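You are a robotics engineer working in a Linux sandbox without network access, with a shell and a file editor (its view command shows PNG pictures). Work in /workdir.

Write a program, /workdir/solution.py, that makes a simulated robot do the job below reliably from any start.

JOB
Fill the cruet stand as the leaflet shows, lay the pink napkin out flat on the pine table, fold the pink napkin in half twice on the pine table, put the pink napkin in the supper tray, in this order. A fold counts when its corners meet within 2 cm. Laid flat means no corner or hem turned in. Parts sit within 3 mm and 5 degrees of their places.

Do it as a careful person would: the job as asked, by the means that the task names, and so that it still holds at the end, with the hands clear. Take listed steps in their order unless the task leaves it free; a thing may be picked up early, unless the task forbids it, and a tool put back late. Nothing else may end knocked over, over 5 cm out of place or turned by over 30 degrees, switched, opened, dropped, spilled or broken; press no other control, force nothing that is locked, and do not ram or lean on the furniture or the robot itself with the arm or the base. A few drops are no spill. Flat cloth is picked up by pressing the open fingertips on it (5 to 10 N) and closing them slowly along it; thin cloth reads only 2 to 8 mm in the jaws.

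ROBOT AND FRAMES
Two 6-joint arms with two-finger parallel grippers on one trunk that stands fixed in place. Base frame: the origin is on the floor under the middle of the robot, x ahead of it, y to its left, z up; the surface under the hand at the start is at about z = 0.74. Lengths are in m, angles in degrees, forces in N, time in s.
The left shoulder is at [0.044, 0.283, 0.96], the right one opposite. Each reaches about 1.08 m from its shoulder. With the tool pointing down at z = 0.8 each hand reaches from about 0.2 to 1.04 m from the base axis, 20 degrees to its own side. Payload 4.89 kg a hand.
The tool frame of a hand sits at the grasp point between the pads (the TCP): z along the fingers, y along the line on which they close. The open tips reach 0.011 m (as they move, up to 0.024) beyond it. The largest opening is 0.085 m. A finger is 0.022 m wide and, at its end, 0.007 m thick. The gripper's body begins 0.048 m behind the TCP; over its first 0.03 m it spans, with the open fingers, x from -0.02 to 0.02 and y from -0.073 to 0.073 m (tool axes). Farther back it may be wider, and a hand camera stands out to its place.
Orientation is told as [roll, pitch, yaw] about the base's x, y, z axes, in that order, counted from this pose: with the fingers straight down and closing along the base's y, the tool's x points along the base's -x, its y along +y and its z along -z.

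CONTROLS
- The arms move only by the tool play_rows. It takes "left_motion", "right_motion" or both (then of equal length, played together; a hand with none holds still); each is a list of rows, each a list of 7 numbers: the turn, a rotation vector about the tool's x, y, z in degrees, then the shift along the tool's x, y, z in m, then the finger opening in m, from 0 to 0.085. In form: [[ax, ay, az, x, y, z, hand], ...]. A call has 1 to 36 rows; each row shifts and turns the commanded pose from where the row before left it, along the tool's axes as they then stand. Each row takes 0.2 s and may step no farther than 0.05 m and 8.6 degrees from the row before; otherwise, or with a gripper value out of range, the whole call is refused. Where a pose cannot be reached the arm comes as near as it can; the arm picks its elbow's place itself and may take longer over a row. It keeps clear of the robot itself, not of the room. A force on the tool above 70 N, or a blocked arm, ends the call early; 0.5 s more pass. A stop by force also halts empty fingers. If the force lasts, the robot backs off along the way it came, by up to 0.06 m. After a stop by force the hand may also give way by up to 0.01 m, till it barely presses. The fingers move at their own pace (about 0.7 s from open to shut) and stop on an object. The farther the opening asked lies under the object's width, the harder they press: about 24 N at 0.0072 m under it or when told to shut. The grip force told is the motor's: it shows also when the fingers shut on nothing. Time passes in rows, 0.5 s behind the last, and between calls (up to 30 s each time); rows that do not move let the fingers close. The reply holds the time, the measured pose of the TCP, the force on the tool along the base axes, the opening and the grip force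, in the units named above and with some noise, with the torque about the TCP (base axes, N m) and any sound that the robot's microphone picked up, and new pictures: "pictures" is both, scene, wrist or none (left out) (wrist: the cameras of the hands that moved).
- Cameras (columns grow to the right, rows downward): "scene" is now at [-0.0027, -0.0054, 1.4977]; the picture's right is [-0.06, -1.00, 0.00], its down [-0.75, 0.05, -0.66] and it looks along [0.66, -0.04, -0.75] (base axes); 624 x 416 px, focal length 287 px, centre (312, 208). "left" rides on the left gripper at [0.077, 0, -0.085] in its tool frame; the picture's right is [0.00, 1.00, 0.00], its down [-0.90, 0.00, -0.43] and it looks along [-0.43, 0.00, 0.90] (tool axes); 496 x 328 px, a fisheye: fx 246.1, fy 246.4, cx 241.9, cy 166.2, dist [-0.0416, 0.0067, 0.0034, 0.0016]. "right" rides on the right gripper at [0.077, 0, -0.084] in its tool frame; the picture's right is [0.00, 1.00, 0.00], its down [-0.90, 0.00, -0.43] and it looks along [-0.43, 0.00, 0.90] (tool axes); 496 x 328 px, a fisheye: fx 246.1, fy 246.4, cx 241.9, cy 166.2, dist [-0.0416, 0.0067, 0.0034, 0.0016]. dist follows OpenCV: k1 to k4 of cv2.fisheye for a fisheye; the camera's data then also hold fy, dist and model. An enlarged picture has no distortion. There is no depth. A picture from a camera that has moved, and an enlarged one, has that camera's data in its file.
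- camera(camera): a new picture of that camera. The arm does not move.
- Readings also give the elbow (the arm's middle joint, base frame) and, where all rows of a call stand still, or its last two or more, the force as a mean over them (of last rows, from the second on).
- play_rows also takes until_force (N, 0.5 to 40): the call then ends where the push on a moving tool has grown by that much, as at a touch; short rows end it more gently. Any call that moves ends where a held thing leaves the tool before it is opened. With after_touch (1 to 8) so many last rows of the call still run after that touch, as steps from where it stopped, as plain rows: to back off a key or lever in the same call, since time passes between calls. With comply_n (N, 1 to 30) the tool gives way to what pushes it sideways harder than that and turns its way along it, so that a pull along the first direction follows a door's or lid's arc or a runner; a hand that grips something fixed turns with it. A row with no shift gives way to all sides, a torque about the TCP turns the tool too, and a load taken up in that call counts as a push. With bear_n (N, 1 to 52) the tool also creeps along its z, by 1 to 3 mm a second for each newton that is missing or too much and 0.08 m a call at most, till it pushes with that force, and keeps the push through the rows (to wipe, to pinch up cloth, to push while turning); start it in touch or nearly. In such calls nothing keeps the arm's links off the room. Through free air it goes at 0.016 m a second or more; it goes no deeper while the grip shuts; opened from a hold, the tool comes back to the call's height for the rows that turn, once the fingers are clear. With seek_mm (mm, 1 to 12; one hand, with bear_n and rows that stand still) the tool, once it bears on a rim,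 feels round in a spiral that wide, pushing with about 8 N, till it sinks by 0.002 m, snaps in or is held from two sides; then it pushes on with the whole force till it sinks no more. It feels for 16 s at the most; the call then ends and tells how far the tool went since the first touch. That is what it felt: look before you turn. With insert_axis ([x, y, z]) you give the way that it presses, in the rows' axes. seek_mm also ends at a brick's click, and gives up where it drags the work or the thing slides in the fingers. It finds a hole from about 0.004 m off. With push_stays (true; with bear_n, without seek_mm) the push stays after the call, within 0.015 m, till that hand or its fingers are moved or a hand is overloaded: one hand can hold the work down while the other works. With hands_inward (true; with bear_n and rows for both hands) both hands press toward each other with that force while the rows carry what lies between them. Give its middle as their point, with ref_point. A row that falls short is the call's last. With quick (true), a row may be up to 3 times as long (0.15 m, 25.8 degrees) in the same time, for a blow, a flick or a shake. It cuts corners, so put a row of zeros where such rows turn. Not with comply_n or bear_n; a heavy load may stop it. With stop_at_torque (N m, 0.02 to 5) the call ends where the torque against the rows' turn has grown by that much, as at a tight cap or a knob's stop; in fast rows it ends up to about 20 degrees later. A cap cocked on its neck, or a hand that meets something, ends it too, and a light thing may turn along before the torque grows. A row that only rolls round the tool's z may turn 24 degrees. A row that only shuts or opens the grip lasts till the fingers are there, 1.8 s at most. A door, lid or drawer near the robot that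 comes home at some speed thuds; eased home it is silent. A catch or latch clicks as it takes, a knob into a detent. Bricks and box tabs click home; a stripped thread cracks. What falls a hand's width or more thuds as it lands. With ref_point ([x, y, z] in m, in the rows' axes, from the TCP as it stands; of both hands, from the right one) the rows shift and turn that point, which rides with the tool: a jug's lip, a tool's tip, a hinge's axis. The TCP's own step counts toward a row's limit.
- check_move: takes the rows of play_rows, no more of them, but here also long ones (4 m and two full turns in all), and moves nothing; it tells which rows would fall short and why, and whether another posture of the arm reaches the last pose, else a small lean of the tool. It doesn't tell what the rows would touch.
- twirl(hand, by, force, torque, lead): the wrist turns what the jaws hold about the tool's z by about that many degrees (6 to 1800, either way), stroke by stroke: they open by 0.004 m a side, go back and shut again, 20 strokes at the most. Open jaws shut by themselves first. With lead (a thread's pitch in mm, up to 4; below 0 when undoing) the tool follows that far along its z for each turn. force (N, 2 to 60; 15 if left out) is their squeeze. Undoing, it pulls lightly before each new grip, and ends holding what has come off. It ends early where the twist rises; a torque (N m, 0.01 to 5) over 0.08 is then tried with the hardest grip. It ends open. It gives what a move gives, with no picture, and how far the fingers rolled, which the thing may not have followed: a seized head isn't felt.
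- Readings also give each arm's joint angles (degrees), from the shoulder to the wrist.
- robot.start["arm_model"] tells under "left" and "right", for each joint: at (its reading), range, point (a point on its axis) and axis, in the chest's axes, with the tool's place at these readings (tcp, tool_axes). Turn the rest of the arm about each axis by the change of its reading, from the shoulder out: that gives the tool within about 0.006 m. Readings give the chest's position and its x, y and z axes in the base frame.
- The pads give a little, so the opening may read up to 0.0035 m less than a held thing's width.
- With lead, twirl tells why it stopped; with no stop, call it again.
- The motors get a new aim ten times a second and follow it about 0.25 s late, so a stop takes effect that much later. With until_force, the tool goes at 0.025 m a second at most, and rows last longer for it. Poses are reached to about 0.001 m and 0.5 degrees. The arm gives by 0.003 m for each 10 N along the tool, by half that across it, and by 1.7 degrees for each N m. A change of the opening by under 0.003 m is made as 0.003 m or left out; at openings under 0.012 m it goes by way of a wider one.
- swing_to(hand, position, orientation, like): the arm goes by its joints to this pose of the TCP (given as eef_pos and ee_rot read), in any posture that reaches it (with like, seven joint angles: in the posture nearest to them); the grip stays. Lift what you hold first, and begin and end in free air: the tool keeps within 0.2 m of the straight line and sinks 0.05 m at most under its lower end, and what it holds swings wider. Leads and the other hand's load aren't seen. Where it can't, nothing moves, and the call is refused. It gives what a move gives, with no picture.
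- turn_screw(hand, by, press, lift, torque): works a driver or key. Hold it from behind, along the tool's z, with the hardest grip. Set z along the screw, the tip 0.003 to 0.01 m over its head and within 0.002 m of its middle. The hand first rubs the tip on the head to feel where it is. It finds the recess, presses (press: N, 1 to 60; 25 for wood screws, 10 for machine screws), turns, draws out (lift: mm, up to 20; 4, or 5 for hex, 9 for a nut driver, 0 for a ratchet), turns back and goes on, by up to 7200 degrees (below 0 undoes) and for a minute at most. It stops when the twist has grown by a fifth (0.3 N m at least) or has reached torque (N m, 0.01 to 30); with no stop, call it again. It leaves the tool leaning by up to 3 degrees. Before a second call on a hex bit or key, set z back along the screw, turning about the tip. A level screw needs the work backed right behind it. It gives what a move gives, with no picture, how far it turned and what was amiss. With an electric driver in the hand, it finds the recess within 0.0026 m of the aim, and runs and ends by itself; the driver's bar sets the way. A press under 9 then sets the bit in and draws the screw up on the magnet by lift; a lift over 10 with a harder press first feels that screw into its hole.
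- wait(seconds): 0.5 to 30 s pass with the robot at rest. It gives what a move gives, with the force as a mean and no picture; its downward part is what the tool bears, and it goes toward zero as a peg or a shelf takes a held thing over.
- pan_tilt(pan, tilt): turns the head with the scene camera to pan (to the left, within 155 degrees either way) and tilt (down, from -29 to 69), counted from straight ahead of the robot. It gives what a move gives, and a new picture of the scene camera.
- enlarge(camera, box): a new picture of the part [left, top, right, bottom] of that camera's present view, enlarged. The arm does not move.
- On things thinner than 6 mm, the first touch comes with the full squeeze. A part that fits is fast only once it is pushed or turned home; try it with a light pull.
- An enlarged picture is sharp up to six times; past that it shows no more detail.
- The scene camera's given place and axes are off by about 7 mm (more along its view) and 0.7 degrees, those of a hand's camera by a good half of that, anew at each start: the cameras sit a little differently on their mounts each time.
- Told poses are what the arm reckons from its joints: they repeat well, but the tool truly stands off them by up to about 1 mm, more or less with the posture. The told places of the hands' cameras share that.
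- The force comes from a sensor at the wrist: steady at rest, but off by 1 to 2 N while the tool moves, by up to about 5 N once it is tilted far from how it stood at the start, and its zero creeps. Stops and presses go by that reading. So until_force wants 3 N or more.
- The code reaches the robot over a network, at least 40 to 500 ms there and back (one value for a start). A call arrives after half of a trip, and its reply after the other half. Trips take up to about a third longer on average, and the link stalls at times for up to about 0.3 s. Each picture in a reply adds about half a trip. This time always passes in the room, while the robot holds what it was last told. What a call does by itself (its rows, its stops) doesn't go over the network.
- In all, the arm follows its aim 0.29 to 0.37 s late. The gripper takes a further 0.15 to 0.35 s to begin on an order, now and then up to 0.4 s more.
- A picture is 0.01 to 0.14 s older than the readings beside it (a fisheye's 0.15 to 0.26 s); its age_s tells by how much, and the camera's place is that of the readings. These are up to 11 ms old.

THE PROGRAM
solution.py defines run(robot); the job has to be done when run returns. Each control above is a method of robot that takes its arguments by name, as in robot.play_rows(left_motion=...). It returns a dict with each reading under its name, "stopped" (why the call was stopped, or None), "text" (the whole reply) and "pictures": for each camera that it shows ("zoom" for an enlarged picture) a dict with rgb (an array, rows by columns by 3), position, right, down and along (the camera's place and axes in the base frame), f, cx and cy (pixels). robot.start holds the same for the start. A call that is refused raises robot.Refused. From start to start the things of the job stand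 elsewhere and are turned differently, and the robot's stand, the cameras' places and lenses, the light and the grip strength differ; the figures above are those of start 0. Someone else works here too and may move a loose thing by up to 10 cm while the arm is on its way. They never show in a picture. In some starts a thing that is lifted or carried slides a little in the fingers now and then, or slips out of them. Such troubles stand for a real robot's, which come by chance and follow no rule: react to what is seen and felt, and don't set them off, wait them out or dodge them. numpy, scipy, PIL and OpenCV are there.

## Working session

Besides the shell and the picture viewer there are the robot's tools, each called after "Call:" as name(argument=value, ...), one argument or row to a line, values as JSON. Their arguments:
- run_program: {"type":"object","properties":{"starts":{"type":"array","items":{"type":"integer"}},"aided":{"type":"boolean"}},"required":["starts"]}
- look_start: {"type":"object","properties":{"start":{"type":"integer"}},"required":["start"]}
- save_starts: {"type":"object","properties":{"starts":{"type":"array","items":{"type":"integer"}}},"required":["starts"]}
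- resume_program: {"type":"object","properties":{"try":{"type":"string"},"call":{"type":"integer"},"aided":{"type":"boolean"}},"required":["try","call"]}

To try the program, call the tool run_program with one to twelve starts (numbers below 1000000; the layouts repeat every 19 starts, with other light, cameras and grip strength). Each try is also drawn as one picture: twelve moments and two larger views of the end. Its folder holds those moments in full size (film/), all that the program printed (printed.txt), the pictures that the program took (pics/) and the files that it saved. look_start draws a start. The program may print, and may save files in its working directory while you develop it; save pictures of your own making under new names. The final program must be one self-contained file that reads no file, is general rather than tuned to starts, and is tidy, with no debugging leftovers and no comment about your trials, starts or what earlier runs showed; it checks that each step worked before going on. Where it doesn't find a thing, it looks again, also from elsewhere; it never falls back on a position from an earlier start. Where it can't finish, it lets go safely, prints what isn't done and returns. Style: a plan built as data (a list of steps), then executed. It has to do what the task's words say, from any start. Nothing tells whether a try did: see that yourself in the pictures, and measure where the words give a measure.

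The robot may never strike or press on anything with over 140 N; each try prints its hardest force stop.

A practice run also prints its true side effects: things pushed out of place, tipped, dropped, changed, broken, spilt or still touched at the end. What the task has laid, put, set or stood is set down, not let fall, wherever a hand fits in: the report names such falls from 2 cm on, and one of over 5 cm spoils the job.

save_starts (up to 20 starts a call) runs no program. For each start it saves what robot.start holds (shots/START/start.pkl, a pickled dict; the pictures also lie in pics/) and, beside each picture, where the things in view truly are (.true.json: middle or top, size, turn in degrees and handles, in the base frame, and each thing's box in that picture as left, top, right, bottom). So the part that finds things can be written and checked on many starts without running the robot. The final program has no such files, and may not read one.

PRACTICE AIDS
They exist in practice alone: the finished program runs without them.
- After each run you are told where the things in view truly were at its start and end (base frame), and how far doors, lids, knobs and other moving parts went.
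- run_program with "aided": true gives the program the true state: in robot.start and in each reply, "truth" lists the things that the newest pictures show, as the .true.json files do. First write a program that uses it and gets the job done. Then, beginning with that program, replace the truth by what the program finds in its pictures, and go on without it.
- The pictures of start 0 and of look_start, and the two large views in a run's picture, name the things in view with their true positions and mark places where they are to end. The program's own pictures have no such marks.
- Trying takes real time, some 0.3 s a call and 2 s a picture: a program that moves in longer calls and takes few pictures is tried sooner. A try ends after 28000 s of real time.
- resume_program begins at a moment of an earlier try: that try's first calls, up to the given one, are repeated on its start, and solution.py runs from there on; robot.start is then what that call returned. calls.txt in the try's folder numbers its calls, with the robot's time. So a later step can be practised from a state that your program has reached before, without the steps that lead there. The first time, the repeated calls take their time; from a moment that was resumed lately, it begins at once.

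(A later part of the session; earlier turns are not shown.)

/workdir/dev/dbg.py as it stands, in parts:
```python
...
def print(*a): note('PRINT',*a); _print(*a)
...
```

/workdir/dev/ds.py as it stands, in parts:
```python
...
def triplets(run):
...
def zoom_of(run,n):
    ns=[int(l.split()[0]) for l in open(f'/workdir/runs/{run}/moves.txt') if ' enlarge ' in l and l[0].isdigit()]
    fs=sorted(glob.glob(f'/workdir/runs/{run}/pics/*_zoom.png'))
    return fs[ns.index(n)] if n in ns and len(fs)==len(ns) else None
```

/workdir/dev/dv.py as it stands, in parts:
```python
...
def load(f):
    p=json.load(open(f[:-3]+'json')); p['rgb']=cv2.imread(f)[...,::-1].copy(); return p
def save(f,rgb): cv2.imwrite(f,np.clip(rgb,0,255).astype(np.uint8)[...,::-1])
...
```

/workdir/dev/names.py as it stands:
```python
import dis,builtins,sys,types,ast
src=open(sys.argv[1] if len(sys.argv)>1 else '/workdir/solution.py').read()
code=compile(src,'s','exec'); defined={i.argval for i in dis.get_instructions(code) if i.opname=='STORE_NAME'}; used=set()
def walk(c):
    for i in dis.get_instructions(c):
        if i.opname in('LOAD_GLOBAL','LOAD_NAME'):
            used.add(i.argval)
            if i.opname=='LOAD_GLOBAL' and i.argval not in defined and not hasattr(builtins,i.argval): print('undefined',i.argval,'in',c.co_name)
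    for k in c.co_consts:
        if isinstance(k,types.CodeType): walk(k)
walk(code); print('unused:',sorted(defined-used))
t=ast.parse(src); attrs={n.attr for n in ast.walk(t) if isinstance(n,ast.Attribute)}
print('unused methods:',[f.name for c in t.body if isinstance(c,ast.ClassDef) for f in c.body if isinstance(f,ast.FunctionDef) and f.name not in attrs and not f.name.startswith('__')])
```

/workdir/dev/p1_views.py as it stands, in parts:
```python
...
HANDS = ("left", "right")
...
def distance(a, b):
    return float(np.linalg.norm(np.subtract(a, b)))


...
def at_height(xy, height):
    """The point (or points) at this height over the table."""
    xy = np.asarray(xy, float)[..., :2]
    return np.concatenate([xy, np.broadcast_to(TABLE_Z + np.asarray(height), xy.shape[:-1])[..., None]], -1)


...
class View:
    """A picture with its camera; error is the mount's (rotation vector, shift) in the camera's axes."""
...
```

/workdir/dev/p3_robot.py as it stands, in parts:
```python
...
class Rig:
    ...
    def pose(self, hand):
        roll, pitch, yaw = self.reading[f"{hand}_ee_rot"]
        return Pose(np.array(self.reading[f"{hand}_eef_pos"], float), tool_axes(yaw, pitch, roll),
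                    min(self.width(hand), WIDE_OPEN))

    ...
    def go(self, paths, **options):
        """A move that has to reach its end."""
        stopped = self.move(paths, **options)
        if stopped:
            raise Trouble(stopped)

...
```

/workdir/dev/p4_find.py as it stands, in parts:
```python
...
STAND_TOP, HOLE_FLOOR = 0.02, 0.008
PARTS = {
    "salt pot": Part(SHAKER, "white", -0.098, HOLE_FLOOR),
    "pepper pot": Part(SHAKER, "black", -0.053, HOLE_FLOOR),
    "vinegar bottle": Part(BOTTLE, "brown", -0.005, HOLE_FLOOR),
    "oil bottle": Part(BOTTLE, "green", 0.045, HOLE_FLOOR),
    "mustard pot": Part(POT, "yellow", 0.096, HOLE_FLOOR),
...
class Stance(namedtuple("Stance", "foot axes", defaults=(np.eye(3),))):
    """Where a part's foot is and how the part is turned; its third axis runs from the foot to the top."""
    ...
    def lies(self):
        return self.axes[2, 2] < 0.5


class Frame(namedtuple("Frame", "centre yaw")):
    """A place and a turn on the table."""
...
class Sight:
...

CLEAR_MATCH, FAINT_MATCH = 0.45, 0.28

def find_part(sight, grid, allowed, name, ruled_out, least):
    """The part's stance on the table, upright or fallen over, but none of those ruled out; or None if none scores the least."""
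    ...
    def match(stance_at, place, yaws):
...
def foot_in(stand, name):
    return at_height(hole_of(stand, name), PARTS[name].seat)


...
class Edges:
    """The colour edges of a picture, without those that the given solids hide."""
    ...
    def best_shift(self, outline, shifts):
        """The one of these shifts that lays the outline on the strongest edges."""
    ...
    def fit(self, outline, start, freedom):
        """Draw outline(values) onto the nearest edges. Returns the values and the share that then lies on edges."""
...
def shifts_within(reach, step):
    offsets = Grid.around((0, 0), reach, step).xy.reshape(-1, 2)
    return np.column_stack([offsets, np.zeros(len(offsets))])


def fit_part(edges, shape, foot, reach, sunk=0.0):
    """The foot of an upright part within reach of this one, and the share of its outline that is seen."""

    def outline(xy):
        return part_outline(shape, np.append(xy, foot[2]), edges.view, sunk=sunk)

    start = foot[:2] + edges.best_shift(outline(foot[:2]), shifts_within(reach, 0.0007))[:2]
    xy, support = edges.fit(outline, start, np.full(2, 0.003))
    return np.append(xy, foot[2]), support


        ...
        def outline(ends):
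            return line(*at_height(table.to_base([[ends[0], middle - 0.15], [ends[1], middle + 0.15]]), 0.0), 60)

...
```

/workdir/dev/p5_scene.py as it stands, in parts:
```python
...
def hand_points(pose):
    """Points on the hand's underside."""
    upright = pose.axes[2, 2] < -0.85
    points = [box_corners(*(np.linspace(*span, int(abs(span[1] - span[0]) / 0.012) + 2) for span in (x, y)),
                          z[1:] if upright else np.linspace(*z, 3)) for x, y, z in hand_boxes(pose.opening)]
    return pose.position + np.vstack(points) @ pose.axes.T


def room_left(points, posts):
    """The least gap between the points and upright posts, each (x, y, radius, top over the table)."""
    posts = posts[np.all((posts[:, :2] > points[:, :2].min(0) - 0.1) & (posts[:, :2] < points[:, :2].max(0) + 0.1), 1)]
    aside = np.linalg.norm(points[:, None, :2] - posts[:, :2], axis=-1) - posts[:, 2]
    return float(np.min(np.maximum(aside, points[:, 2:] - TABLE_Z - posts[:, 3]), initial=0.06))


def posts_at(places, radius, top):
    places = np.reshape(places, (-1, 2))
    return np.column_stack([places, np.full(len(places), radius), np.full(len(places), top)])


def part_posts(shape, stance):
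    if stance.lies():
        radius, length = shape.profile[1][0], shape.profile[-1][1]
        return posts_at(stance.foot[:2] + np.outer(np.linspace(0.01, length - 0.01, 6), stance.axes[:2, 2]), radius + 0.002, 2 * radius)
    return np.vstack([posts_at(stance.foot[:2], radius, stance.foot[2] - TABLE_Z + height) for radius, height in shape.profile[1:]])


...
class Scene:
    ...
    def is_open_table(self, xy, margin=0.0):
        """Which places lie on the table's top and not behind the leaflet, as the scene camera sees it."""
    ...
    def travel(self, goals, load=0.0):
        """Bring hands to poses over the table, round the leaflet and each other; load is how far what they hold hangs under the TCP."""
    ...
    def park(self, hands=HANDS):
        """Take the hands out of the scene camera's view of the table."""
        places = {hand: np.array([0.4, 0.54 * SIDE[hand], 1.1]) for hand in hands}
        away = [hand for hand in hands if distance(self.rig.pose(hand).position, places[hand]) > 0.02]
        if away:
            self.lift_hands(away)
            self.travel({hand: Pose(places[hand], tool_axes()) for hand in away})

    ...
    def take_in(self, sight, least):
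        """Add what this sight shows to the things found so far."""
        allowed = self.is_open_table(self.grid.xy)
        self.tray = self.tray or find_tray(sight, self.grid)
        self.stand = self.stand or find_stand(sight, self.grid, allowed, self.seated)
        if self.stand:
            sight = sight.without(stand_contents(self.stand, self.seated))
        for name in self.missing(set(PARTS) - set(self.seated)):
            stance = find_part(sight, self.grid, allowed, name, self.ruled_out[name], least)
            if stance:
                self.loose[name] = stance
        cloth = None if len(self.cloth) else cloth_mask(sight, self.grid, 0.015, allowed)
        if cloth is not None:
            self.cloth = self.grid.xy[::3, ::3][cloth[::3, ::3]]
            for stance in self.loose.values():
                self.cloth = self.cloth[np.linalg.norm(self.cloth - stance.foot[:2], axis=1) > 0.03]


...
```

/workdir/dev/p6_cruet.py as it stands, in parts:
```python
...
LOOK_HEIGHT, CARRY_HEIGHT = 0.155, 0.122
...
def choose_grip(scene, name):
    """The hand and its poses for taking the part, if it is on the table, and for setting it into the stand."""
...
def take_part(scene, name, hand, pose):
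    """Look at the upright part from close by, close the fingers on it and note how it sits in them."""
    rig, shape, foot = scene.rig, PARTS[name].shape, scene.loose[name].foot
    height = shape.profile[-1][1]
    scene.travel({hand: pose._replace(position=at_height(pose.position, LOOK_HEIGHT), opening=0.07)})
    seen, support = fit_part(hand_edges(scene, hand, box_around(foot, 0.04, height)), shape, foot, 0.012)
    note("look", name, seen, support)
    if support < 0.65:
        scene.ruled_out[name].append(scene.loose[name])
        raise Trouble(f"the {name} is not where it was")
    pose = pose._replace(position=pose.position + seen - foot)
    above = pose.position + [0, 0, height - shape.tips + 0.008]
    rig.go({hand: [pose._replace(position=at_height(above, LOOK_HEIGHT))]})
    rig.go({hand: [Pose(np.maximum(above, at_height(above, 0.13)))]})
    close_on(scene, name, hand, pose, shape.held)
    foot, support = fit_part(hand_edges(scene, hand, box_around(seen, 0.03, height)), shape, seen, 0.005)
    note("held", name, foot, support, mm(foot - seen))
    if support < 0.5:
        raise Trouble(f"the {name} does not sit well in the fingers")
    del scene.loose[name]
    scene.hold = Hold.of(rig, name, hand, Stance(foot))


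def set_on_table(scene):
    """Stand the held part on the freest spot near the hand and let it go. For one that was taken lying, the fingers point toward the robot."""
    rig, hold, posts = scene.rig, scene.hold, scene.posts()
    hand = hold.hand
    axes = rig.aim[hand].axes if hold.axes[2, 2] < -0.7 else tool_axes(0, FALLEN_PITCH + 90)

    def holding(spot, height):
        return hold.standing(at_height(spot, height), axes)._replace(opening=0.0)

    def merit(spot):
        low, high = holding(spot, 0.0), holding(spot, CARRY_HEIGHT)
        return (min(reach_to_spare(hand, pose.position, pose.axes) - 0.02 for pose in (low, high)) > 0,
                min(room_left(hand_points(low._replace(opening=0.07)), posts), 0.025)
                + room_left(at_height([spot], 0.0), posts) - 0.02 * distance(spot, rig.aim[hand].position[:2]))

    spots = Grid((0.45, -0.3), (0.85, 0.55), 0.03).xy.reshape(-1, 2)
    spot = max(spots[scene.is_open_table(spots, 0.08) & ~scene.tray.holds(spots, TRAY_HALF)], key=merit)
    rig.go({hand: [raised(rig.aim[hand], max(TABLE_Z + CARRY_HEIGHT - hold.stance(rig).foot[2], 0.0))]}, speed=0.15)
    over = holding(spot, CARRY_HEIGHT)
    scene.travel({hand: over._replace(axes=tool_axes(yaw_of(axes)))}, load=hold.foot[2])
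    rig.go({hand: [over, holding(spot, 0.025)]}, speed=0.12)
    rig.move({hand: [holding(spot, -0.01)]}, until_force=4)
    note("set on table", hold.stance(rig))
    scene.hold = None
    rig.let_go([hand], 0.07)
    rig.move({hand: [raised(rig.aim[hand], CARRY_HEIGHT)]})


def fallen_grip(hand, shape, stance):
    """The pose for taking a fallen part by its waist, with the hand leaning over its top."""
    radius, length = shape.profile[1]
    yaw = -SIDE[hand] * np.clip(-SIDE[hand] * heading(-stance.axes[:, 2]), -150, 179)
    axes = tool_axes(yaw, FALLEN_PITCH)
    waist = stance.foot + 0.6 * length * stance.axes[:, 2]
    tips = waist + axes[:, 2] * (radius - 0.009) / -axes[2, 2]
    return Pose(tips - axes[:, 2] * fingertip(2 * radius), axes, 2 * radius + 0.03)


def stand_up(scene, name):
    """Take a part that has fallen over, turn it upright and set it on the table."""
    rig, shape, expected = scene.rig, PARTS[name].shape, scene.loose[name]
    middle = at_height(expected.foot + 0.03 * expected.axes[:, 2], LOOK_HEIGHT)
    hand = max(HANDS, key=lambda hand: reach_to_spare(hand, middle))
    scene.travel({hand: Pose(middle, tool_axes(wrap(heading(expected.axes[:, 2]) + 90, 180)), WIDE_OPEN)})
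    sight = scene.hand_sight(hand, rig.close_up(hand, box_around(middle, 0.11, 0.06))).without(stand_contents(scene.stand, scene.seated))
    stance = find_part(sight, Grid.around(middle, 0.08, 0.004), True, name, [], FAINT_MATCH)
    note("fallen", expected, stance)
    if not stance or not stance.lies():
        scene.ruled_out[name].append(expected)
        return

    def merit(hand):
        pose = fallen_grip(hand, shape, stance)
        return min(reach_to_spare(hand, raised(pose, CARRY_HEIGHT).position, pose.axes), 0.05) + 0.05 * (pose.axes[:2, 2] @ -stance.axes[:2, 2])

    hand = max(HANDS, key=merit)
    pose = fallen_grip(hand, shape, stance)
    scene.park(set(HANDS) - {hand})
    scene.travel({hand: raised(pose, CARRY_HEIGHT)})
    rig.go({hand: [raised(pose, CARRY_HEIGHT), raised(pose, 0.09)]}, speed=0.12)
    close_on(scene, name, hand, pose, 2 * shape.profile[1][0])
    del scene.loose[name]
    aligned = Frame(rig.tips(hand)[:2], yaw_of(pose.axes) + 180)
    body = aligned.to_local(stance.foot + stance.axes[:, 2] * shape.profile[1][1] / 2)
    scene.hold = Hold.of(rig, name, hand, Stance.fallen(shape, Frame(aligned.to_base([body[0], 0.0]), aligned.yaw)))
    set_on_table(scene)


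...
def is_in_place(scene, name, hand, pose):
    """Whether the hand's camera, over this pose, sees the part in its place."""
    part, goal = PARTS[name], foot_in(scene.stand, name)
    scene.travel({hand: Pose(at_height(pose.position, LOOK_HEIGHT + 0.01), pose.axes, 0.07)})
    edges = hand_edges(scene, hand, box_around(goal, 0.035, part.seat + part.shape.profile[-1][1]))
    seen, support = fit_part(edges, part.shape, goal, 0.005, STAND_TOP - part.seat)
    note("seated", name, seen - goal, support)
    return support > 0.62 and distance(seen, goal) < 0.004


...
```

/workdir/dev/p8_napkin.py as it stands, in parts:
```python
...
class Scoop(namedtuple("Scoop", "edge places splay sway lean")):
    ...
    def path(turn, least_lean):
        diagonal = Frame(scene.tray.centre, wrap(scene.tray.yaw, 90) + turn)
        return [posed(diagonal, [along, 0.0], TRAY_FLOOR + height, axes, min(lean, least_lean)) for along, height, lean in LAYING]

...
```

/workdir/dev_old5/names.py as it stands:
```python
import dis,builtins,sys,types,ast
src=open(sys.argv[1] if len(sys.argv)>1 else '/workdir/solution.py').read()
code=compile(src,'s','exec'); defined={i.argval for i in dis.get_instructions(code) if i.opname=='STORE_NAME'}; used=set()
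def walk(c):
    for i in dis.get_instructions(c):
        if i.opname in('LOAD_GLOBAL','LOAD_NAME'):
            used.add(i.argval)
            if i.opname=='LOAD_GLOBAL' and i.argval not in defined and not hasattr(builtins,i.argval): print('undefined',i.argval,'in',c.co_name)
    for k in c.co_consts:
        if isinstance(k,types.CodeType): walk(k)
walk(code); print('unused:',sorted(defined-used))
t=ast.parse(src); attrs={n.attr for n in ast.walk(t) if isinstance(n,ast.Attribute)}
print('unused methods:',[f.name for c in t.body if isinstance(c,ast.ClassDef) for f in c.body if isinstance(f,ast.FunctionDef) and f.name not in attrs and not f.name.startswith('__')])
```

View /workdir/tmp/m.png

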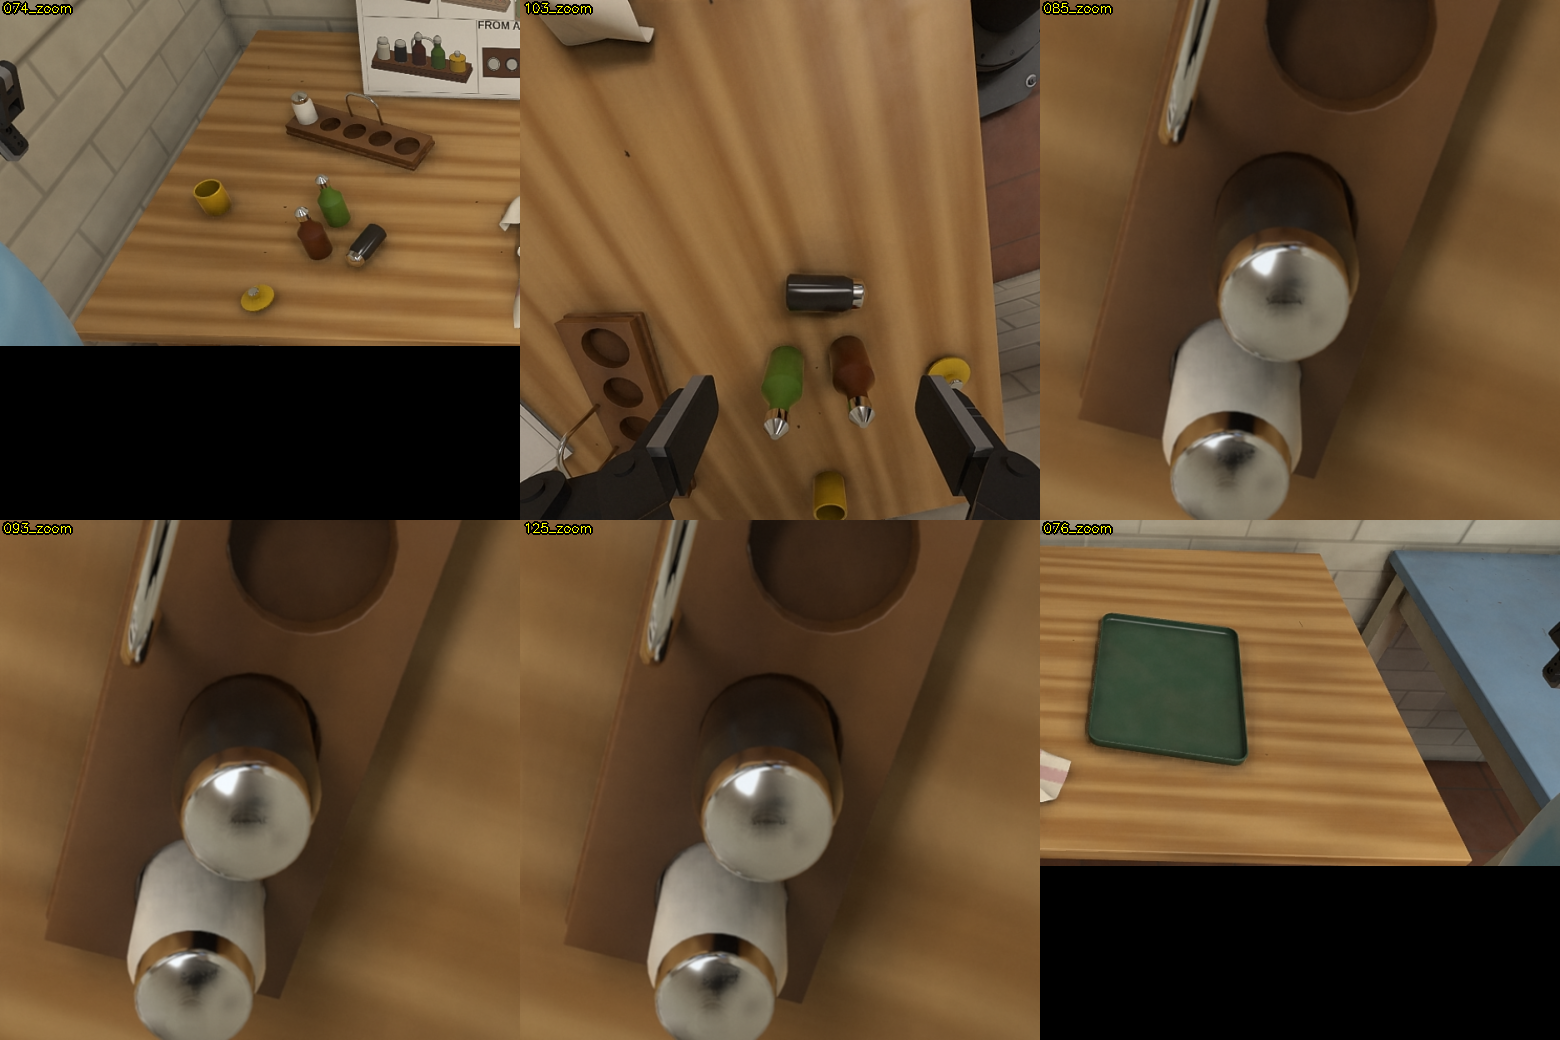

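```bash
cd /workdir; python3 - <<'E'
p='dev/p4_find.py'; s=open(p).read()
s=s.replace('''    start = foot[:2] + edges.best_shift(outline(foot[:2]), shifts_within(reach, 0.0007))[:2]
    xy, support = edges.fit(outline, start, np.full(2, 0.003))
    return np.append(xy, foot[2]), support
''','''    starts = [foot[:2] + edges.best_shift(outline(foot[:2]), shifts_within(part * reach, 0.0007))[:2] for part in (1.0, 0.3)] + [foot[:2]]
    xy, support = max((edges.fit(outline, start, np.full(2, 0.003)) for start in starts), key=lambda fit: fit[1])
    return np.append(xy, foot[2]), support
''')
open(p,'w').write(s)
E
cat > dev/e19.py <<'E'
exec(open('/workdir/dev/ds.py').read())
import re
note=lambda *a:None
for d in sorted(glob.glob('/workdir/runs/04[78]*')+glob.glob('/workdir/runs/05*')):
    run=os.path.basename(d); st=pickle.load(open(d+'/state.pkl','rb')); stand=Frame(*st['stand']); out=[]
    for l in open(d+'/log.txt'):
        m=re.match(r'\[(\d+) .*?\] seated (\w+ \w+) \[.*\] ([\d.]+)',l)
        if not m: continue
        f=zoom_of(run,int(m[1]))
        if not f: continue
        pic=load(f); hand='left' if 'camera=left' in [x for x in open(d+'/moves.txt') if x.startswith(m[1]+' ')][0] else 'right'
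        part=PARTS[m[2]]; goal=foot_in(stand,m[2]); seen,s=fit_part(Edges(View(pic,st['errors'][hand])),part.shape,goal,0.005,STAND_TOP-part.seat)
        out.append(f"{m[2][:3]}{m[2][-3:-2]} {float(m[3]):.2f}>{s:.2f}/{distance(seen,goal)*1000:.0f}")
    print(run,' '.join(out))
E
python3 dev/e19.py; python3 - <<'E'
exec(open('/workdir/dev/ds.py').read())
fs=triplets('050_start4')[0][:2]; save('tmp/m.png',np.hstack([cv2.resize(load(f)['rgb'][:200],None,fx=1.3,fy=1.3) for f in fs]))
E
ls start0/pics; ls tmp | grep -i leaf
```

```text
047_start0 salp 0.90>0.90/0 pepp 0.83>0.85/2 vint 0.85>0.85/2 oilt 0.89>0.89/1 musp 0.95>0.95/1 musl 0.97>0.97/1
047_start1 salp 0.97>0.97/0 pepp 0.86>0.85/1 vint 0.93>0.93/1 oilt 0.92>0.92/1 musp 0.88>0.88/0 musl 0.97>0.97/1
047_start12 salp 0.95>0.96/1 pepp 0.78>0.79/0 vint 0.93>0.93/0 oilt 0.94>0.94/1 musp 0.90>0.90/1 musl 0.97>0.97/1
047_start16 salp 0.92>0.92/2 pepp 0.76>0.78/2 vint 0.92>0.91/1 oilt 0.94>0.94/1 musp 0.91>0.91/1 musl 0.95>0.95/1
047_start17 salp 0.88>0.88/1 pepp 0.88>0.90/1 vint 0.91>0.91/1 oilt 0.95>0.95/1 musp 0.91>0.91/0 musl 0.98>0.98/1
047_start5 salp 0.96>0.96/0 pepp 0.53>0.53/2 pepp 0.44>0.59/2 pepp 0.55>0.55/1
048_start11 salp 0.94>0.94/2 pepp 0.87>0.87/1 vint 0.87>0.86/2 oilt 0.90>0.91/0 musp 0.95>0.95/0 musl 0.98>0.98/0
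048_start13 salp 0.94>0.94/0 pepp 0.41>0.49/0 pepp 0.44>0.44/4 pepp 0.42>0.49/1 pepp 0.51>0.51/3
048_start2 salp 0.92>0.92/1 pepp 0.73>0.73/1 vint 0.48>0.48/3 vint 0.44>0.44/4 vint 0.43>0.43/4 vint 0.45>0.45/3
048_start3 salp 0.92>0.91/0 pepp 0.90>0.90/1 vint 0.94>0.94/1
048_start4 
048_start6 
050_start12 salp 0.95>0.95/2 pepp 0.83>0.83/1 vint 0.93>0.93/0 oilt 0.90>0.91/0 musp 0.95>0.95/1 musl 0.97>0.97/1
050_start2 salp 0.92>0.92/1 pepp 0.76>0.74/2 vint 0.86>0.87/3 oilt 0.91>0.92/1 musp 0.96>0.96/1 musl 0.98>0.98/1
050_start3 salp 0.92>0.92/1 pepp 0.91>0.91/1 vint 0.90>0.89/1 oilt 0.98>0.98/1 musp 0.90>0.90/1 musl 0.98>0.98/0
050_start4 salp 0.97>0.97/2 pepp 0.38>0.38/4 pepp 0.36>0.36/0 pepp 0.35>0.35/4
050_start5 salp 0.96>0.96/1 pepp 0.92>0.92/1 vint 0.93>0.93/1 oilt 0.94>0.94/0 musp 0.97>0.97/0 musl 0.92>0.92/0
050_start6 salp 0.92>0.92/1 pepp 0.45>0.81/1 pepp 0.58>0.79/1 pepp 0.74>0.76/1 vint 0.92>0.91/1 oilt 0.90>0.90/1 musp 0.88>0.88/1 musl 0.93>0.95/1
000_left.json
000_left.png
000_right.json
000_right.png
000_scene.json
000_scene.png
```

View /workdir/tmp/m.png

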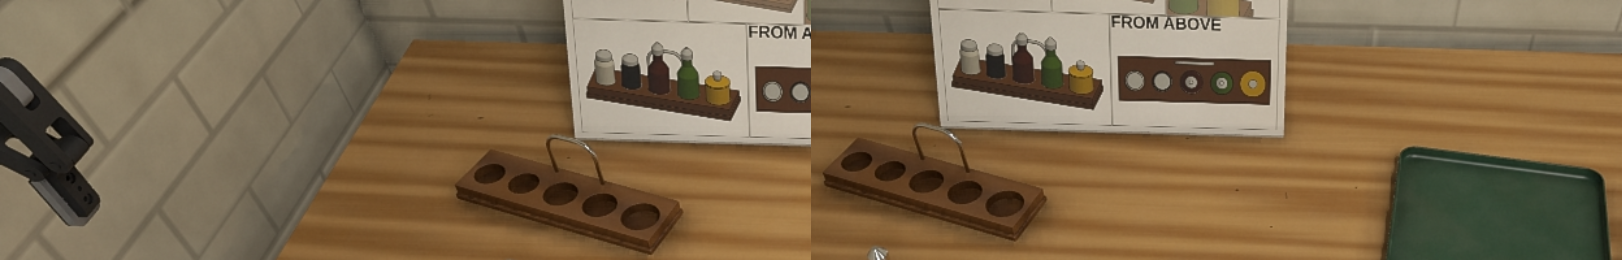

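```bash
cd /workdir; python3 - <<'E'
p='dev/p4_find.py'; s=open(p).read()
s=s.replace("CLEAR_MATCH, FAINT_MATCH = 0.45, 0.28","CLEAR_MATCH, FAINT_MATCH = 0.4, 0.28"); open(p,'w').write(s)
p='dev/p5_scene.py'; s=open(p).read()
s=s.replace("stance = find_part(sight, self.grid, allowed, name,","stance = find_part(sight, self.grid, self.is_open_table(self.grid.xy, 0.022), name,"); open(p,'w').write(s)
p='dev/p6_cruet.py'; s=open(p).read()
s=s.replace("return support > 0.62 and distance(seen, goal) < 0.004","return support > 0.65 and distance(seen, goal) < 0.004")
s=s.replace('''def set_on_table(scene):
    """Stand the held part on the freest spot near the hand and let it go. For one that was taken lying, the fingers point toward the robot."""
    rig, hold, posts = scene.rig, scene.hold, scene.posts()
    hand = hold.hand
''','''def set_on_table(scene, keep_free=()):
    """Stand the held part on the freest spot near the hand, away from the places to keep free, and let it go.

    For a part that was taken lying, the fingers then point toward the robot.
    """
    rig, hold, posts = scene.rig, scene.hold, np.vstack([scene.posts(), posts_at(keep_free, 0.0, 0.0)])
    hand = hold.hand
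''')
s=s.replace('''    note("set on table", hold.stance(rig))
    scene.hold = None
''','''    note("set on table", hold.stance(rig))
    scene.hold, scene.loose[hold.name] = None, Stance(at_height(spot, 0.0))
''')
s=s.replace("axes, 2 * radius + 0.03)","axes, 2 * radius + 0.024)")
s=s.replace('''    pose = fallen_grip(hand, shape, stance)
    scene.park(set(HANDS) - {hand})
''','''    pose = fallen_grip(hand, shape, stance)
    scene.loose[name] = stance
    clear_the_way(scene, hand_points(pose))
    scene.park(set(HANDS) - {hand})
''')
s=s.replace('''def stand_up(scene, name):''','''def clear_the_way(scene, points):
    """Set aside the upright parts that stand where a hand with these points has to go."""
    for name, stance in list(scene.loose.items()):
        if not stance.lies() and room_left(points, part_posts(PARTS[name].shape, stance)) < 0.006:
            hand, taking, _ = choose_grip(scene, name)
            take_part(scene, name, hand, taking)
            set_on_table(scene, points[:, :2])


def stand_up(scene, name):''')
s=s.replace('''    height = shape.profile[-1][1]
    scene.travel({hand: pose._replace(position=at_height(pose.position, LOOK_HEIGHT), opening=0.07)})
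''','''    height = shape.profile[-1][1]
    scene.park(set(HANDS) - {hand})
    scene.travel({hand: pose._replace(position=at_height(pose.position, LOOK_HEIGHT), opening=0.07)})
''')
open(p,'w').write(s)
E
grep -n "park(" dev/p6_cruet.py; python3 dev/e14.py | cut -c1-60; sed -n 1,30p dev/xr.py; awk '$1==60 || $1==61' runs/050_start4/calls.txt | cut -c1-100; grep -n "" runs/050_start4/calls.txt | sed -n 56,62p | cut -c1-100
```

```text
93:    scene.park(set(HANDS) - {hand})
184:    scene.park(set(HANDS) - {hand})
              | salt pot            | pepper pot          | 
050_start6    | 0.84 0.74 0.66 2    | 0.66 0.53 0.28 2    | 
050_start5    | 0.83 0.65 0.69 1    | 0.65 0.42 0.29 0    | 
050_start4    | 0.85 0.70 0.64 0    | 0.63 0.52 0.24 1    | 
050_start3    | 0.85 0.77 0.69 1    | 0.66 0.62 0.26 0    | 
050_start2    | 0.85 0.72 0.63 2    | 0.60 0.53 0.27 0    | 
050_start12   | 0.86 0.73 0.62 4    | 0.69 0.52 0.25 4    | 
049_start9    | 0.84 0.71 0.63 0    | 0.62 0.53 0.28 1    | 
049_start8    | 0.84 0.77 0.62 2    | 0.60 0.50 0.28 2    | 
049_start10   | 0.84 0.66 0.62 2    | 0.64 0.57 0.26 2    | 
048_start13   | 0.83 0.72 0.64 2    | 0.57 0.40 0.27 1    | 
048_start11   | 0.85 0.70 0.66 3    | 0.70 0.59 0.26 4    | 
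047_start17   | 0.84 0.76 0.66 2    | 0.60 0.50 0.31 2    | 
047_start16   | 0.86 0.70 0.61 2    | 0.66 0.61 0.35 2    | 
047_start1    | 0.86 0.78 0.64 1    | 0.67 0.56 0.29 3    | 
047_start0    | 0.85 0.67 0.65 1    | 0.62 0.53 0.26 2    | 
046_start7    | 0.84 0.79 0.62 2    | 0.61 0.55 0.30 2    | 
048_start13   | 0.83 0.72 0.63 2    | 0.62 0.52 0.26 2    | 
048_start2    |  --   --  0.78 140  |  --   --  0.60 264  | 
048_start3    | 0.85 0.77 0.65 2    | 0.65 0.61 0.27 3    | 
def resumed(robot,base):
    rig=Rig.__new__(Rig); rig.robot=robot; rig.reading=robot.start
    st=_p.load(open(f'/workdir/runs/{base}/state.pkl','rb')); rig.errors=st['errors']
    robot.start=dict(_p.load(open('/workdir/shots/%d/start.pkl'%(START%19),'rb')))
    rig.reading=robot.wait(seconds=0.5); robot.start.update({k:v for k,v in rig.reading.items() if k!='pictures'})
    robot.start['pictures']={c:robot.camera(camera=c)['pictures'][c] for c in ('scene','left','right')}
    rig.aim={h:rig.pose(h) for h in HANDS}; rig.lens=dict(robot.start['pictures'])
    scene=Scene(rig); scene.table=Frame(*st['table']); scene.wood=st['wood']
    for k in ('leaflet','tray','stand','bed'): setattr(scene,k,st[k] and Frame(*st[k]))
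    scene.seated=list(st['seated']); scene.open_way=st.get('open_way')
    c=scene.table.corners(TABLE_HALF); scene.grid=Grid(c.min(0),c.max(0),0.004)
    return scene
60 118.4 s play_rows
61 118.5 s enlarge
56:56 110.8 s play_rows
57:57 112.2 s play_rows
58:58 113.6 s play_rows
59:59 114.6 s play_rows
60:60 118.4 s play_rows
61:61 118.5 s enlarge
62:62 118.7 s enlarge
```

```bash
cd /workdir && ls && ls dev && wc -l dev/p*.py dev/dbg.py && sh dev/mk.sh && python3 dev/names.py; cat dev/mk.sh; cat dev/dbg.py
```

```text
dev
dev_old1
dev_old2
dev_old3
dev_old4
dev_old5
pics
runs
shots
solution.py
start0
tmp
dbg.py
ds.py
dv.py
e1.py
e10.py
e11.py
e12.py
e13.py
e14.py
e15.py
e16.py
e17.py
e18.py
e19.py
e2.py
e3.py
e4.py
e5.py
e6.py
e7.py
e8.py
e9.py
lay.py
lg.sh
mk.sh
mont.py
names.py
p1_views.py
p2_calib.py
p3_robot.py
p4_find.py
p5_scene.py
p6_cruet.py
p7_cloth.py
p8_napkin.py
p9_plan.py
room.py
x1.py
x10.py
x11.py
x12.py
x13.py
x2.py
x3.py
x4.py
x5.py
x6.py
x7.py
x8.py
x9.py
xl2.py
xlib.py
xr.py
   165 dev/p1_views.py
   112 dev/p2_calib.py
   215 dev/p3_robot.py
   475 dev/p4_find.py
   244 dev/p5_scene.py
   286 dev/p6_cruet.py
   173 dev/p7_cloth.py
   627 dev/p8_napkin.py
    66 dev/p9_plan.py
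    79 dev/dbg.py
  2442 total
unused: ['START', '__doc__', 'jaws', 'snapshot']
unused methods: []
#!/bin/sh
cd /workdir; cat dev/p[0-9]_*.py dev/dbg.py "$@" > solution.py; python3 -c "import ast;ast.parse(open('/workdir/solution.py').read())"


# ======== dev only
import time as _t, json as _j, pickle as _p, traceback as _tb
_log=open('log.txt','w'); _t0=_t.time(); _S={'clock':0,'n':0,'truth':{}}
np.set_printoptions(precision=4,suppress=True,linewidth=200)
def _f(x): return f'{x:.4g}' if isinstance(x,float) else str(x)
def note(*a):
    _log.write(f"[{_S['n']} {_t.time()-_t0:.0f}s sim{_S['clock']:.0f}] "+' '.join(_f(x) for x in a)+'\n'); _log.flush()
_print=print
def print(*a): note('PRINT',*a); _print(*a)
def keep(name,rgb): cv2.imwrite(f"k{_S['n']:03d}_{name}.jpg",np.clip(rgb,0,255).astype(np.uint8)[...,::-1])
def truth(name): return _S['truth'].get(name)
def _take(r):
    t=r.get('truth')
    if t:
        for x in (t['things'] if isinstance(t,dict) else t): _S['truth'].setdefault(x['name'],{}).update(x)
class _Spy:
    def __init__(s,r): s._r=r; s.start=r.start; s.Refused=r.Refused; s._c=open('moves.txt','w'); _take(r.start); _j.dump(r.start.get('truth'),open('truth.json','w'))
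    def __getattr__(s,k):
        def call(**kw):
            r=getattr(s._r,k)(**kw); _S['n']+=1; _S['clock']=r.get('clock',_S['clock']); _take(r)
            hs=[h for h in HANDS if h+'_motion' in kw or k=='wait'] if k!='check_move' else []
            s._c.write(f"{_S['n']} t{_S['clock']} {k} "+' '.join(f'{a}={len(b) if a.endswith("motion") else b}' for a,b in kw.items())+' '+' '.join(f"{h[0].upper()} {r[h+'_eef_pos']} {r[h+'_ee_rot']} F{r[h+'_contact_force']} w{r[h+'_gripper_width']} g{r[h+'_grip_force']}" for h in hs)+f" {r.get('stopped') or ''}\n"); s._c.flush()
            if k=='play_rows' and 'last_text' not in _S: _S['last_text']=1; s._c.write(r['text']+'\n'+str(list(r))+'\n')
            if r.get('stopped') or 'sound' in r.get('text','').lower(): note('  stop',r.get('stopped'),[l for l in r['text'].split('\n') if 'sound' in l.lower()])
            return r
        return call
_run=run
_init=Scene.__init__
def _init2(s,rig): _init(s,rig); _S['scene']=s
Scene.__init__=_init2
def run(robot):
    try: _run(_Spy(robot))
    except Exception: note('CRASH',_tb.format_exc()); _print('CRASH')
    s=_S['scene']; _p.dump(dict(errors=s.rig.errors,table=tuple(s.table),wood=s.wood,**{k:getattr(s,k) and tuple(getattr(s,k)) for k in ('leaflet','tray','stand','bed','tray_home')},seated=s.seated,open_way=s.open_way,loose={k:tuple(v) for k,v in s.loose.items()}),open('state.pkl','wb')); note('END')
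import os as _os
START=int(_os.getcwd().split('start')[-1]) if 'start' in _os.getcwd() else -1
note('cwd',_os.getcwd())
def show_cloth(view,c):
    if c is None: note('CLOTH none'); return
    n=truth('pink napkin') or {}
    im=np.ascontiguousarray(view.from_above(c.grid,0.002)[0]); px=lambda p:tuple(np.round(c.grid.pixels(p)).astype(int))
    for p in c.outline[::6]: cv2.circle(im,px(p),0,(0,0,255),-1)
    for k in c.corners: cv2.line(im,px(k.tip),px(k.tip+0.012*k.inward),(0,120,0),1)
    for p in n.get('own_corners',[]): cv2.circle(im,px(np.array(p)),4,(255,0,0),1)
    im=np.ascontiguousarray(im[::-1,::-1]); H,W=im.shape[:2]
    for k in c.corners: x,y=px(k.tip-0.018*k.inward); cv2.putText(im,f'{k.merit:.2f}',(W-x-15,H-y+4),0,0.45,(0,0,0),1,cv2.LINE_AA)
    keep('cloth',im); note('CLOTH area',c.area/0.09,'open',n.get('lies_open'),'top',n.get('top_z'),mm(np.array(n.get('own_corners',[[0,0,0]]))-[0,0,0.74]),'gaps',_gaps(n))
def snapshot(scene,xy,h,hands=False):
    scene.rig.close_up('scene',box_around(xy,0.2,h))
    if hands:
        for hand in HANDS: scene.rig.picture(hand)
def jaws(scene,hands):
    for hand in hands:
        p=scene.rig.pose(hand); t=p.position+p.axes[:,2]*0.024
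        v=scene.rig.close_up(hand,[t+d for d in box_corners((-0.035,0.035),(-0.035,0.035),(-0.02,0.02))]); keep('jaw'+hand[0],v.rgb)
def mm(v): return np.round(np.asarray(v)*1000).astype(int).tolist()
def _gaps(n):
    if 'own_corners' not in n: return ''
    c=np.array(n['own_corners']); return mm(np.linalg.norm(c[:,None]-c,axis=-1)[np.triu_indices(4,1)])
def show_corner(view,grid,patch,corner,found):
    im=np.ascontiguousarray(cv2.resize(view.from_above(grid,0.002)[0],None,fx=2,fy=2)); px=lambda p:tuple(np.round(2*grid.pixels(p)+0.5).astype(int))
    if patch is not None:
        for p in patch.outline[::4]: cv2.circle(im,px(p),0,(0,0,255),-1)
    cv2.circle(im,px(corner.tip),3,(255,255,0),1)
    if found: cv2.line(im,px(found.tip),px(found.tip+0.012*found.inward),(0,120,0),1)
    c=np.array((truth('pink napkin') or {}).get('own_corners',[[0,0,0]]))
    for p in c: cv2.circle(im,px(p),4,(255,0,0),1)
    keep('corner',im[::-1,::-1]); near=c[np.linalg.norm(c[:,:2]-corner.tip,axis=1)<0.045]
    note('  corner seen-expected',found and mm(found.tip-corner.tip),'true-expected',mm(near-[*corner.tip,0.74]))
def gauge(scene,tag):
    if truth('pink napkin'):
        scene.rig.robot.enlarge(camera='scene',box=[200,100,460,300]); n=truth('pink napkin'); note('  TRUE',tag,mm(np.array(n['own_corners'])-[0,0,0.74]),'gaps',_gaps(n),'top',n['top_z'],'tips',[mm(p.position+p.axes[:,2]*0.0245-[0,0,0.74]) for p in map(scene.rig.pose,HANDS)])
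TRIES=4
_note=note
def note(*a):
    _note(*a)
    if _t.time()-_t0>2100 and a[0]=='STEP' or _t.time()-_t0>2400 and a[0]=='  front': _note('TIMEOUT'); raise RuntimeError('too long')
```

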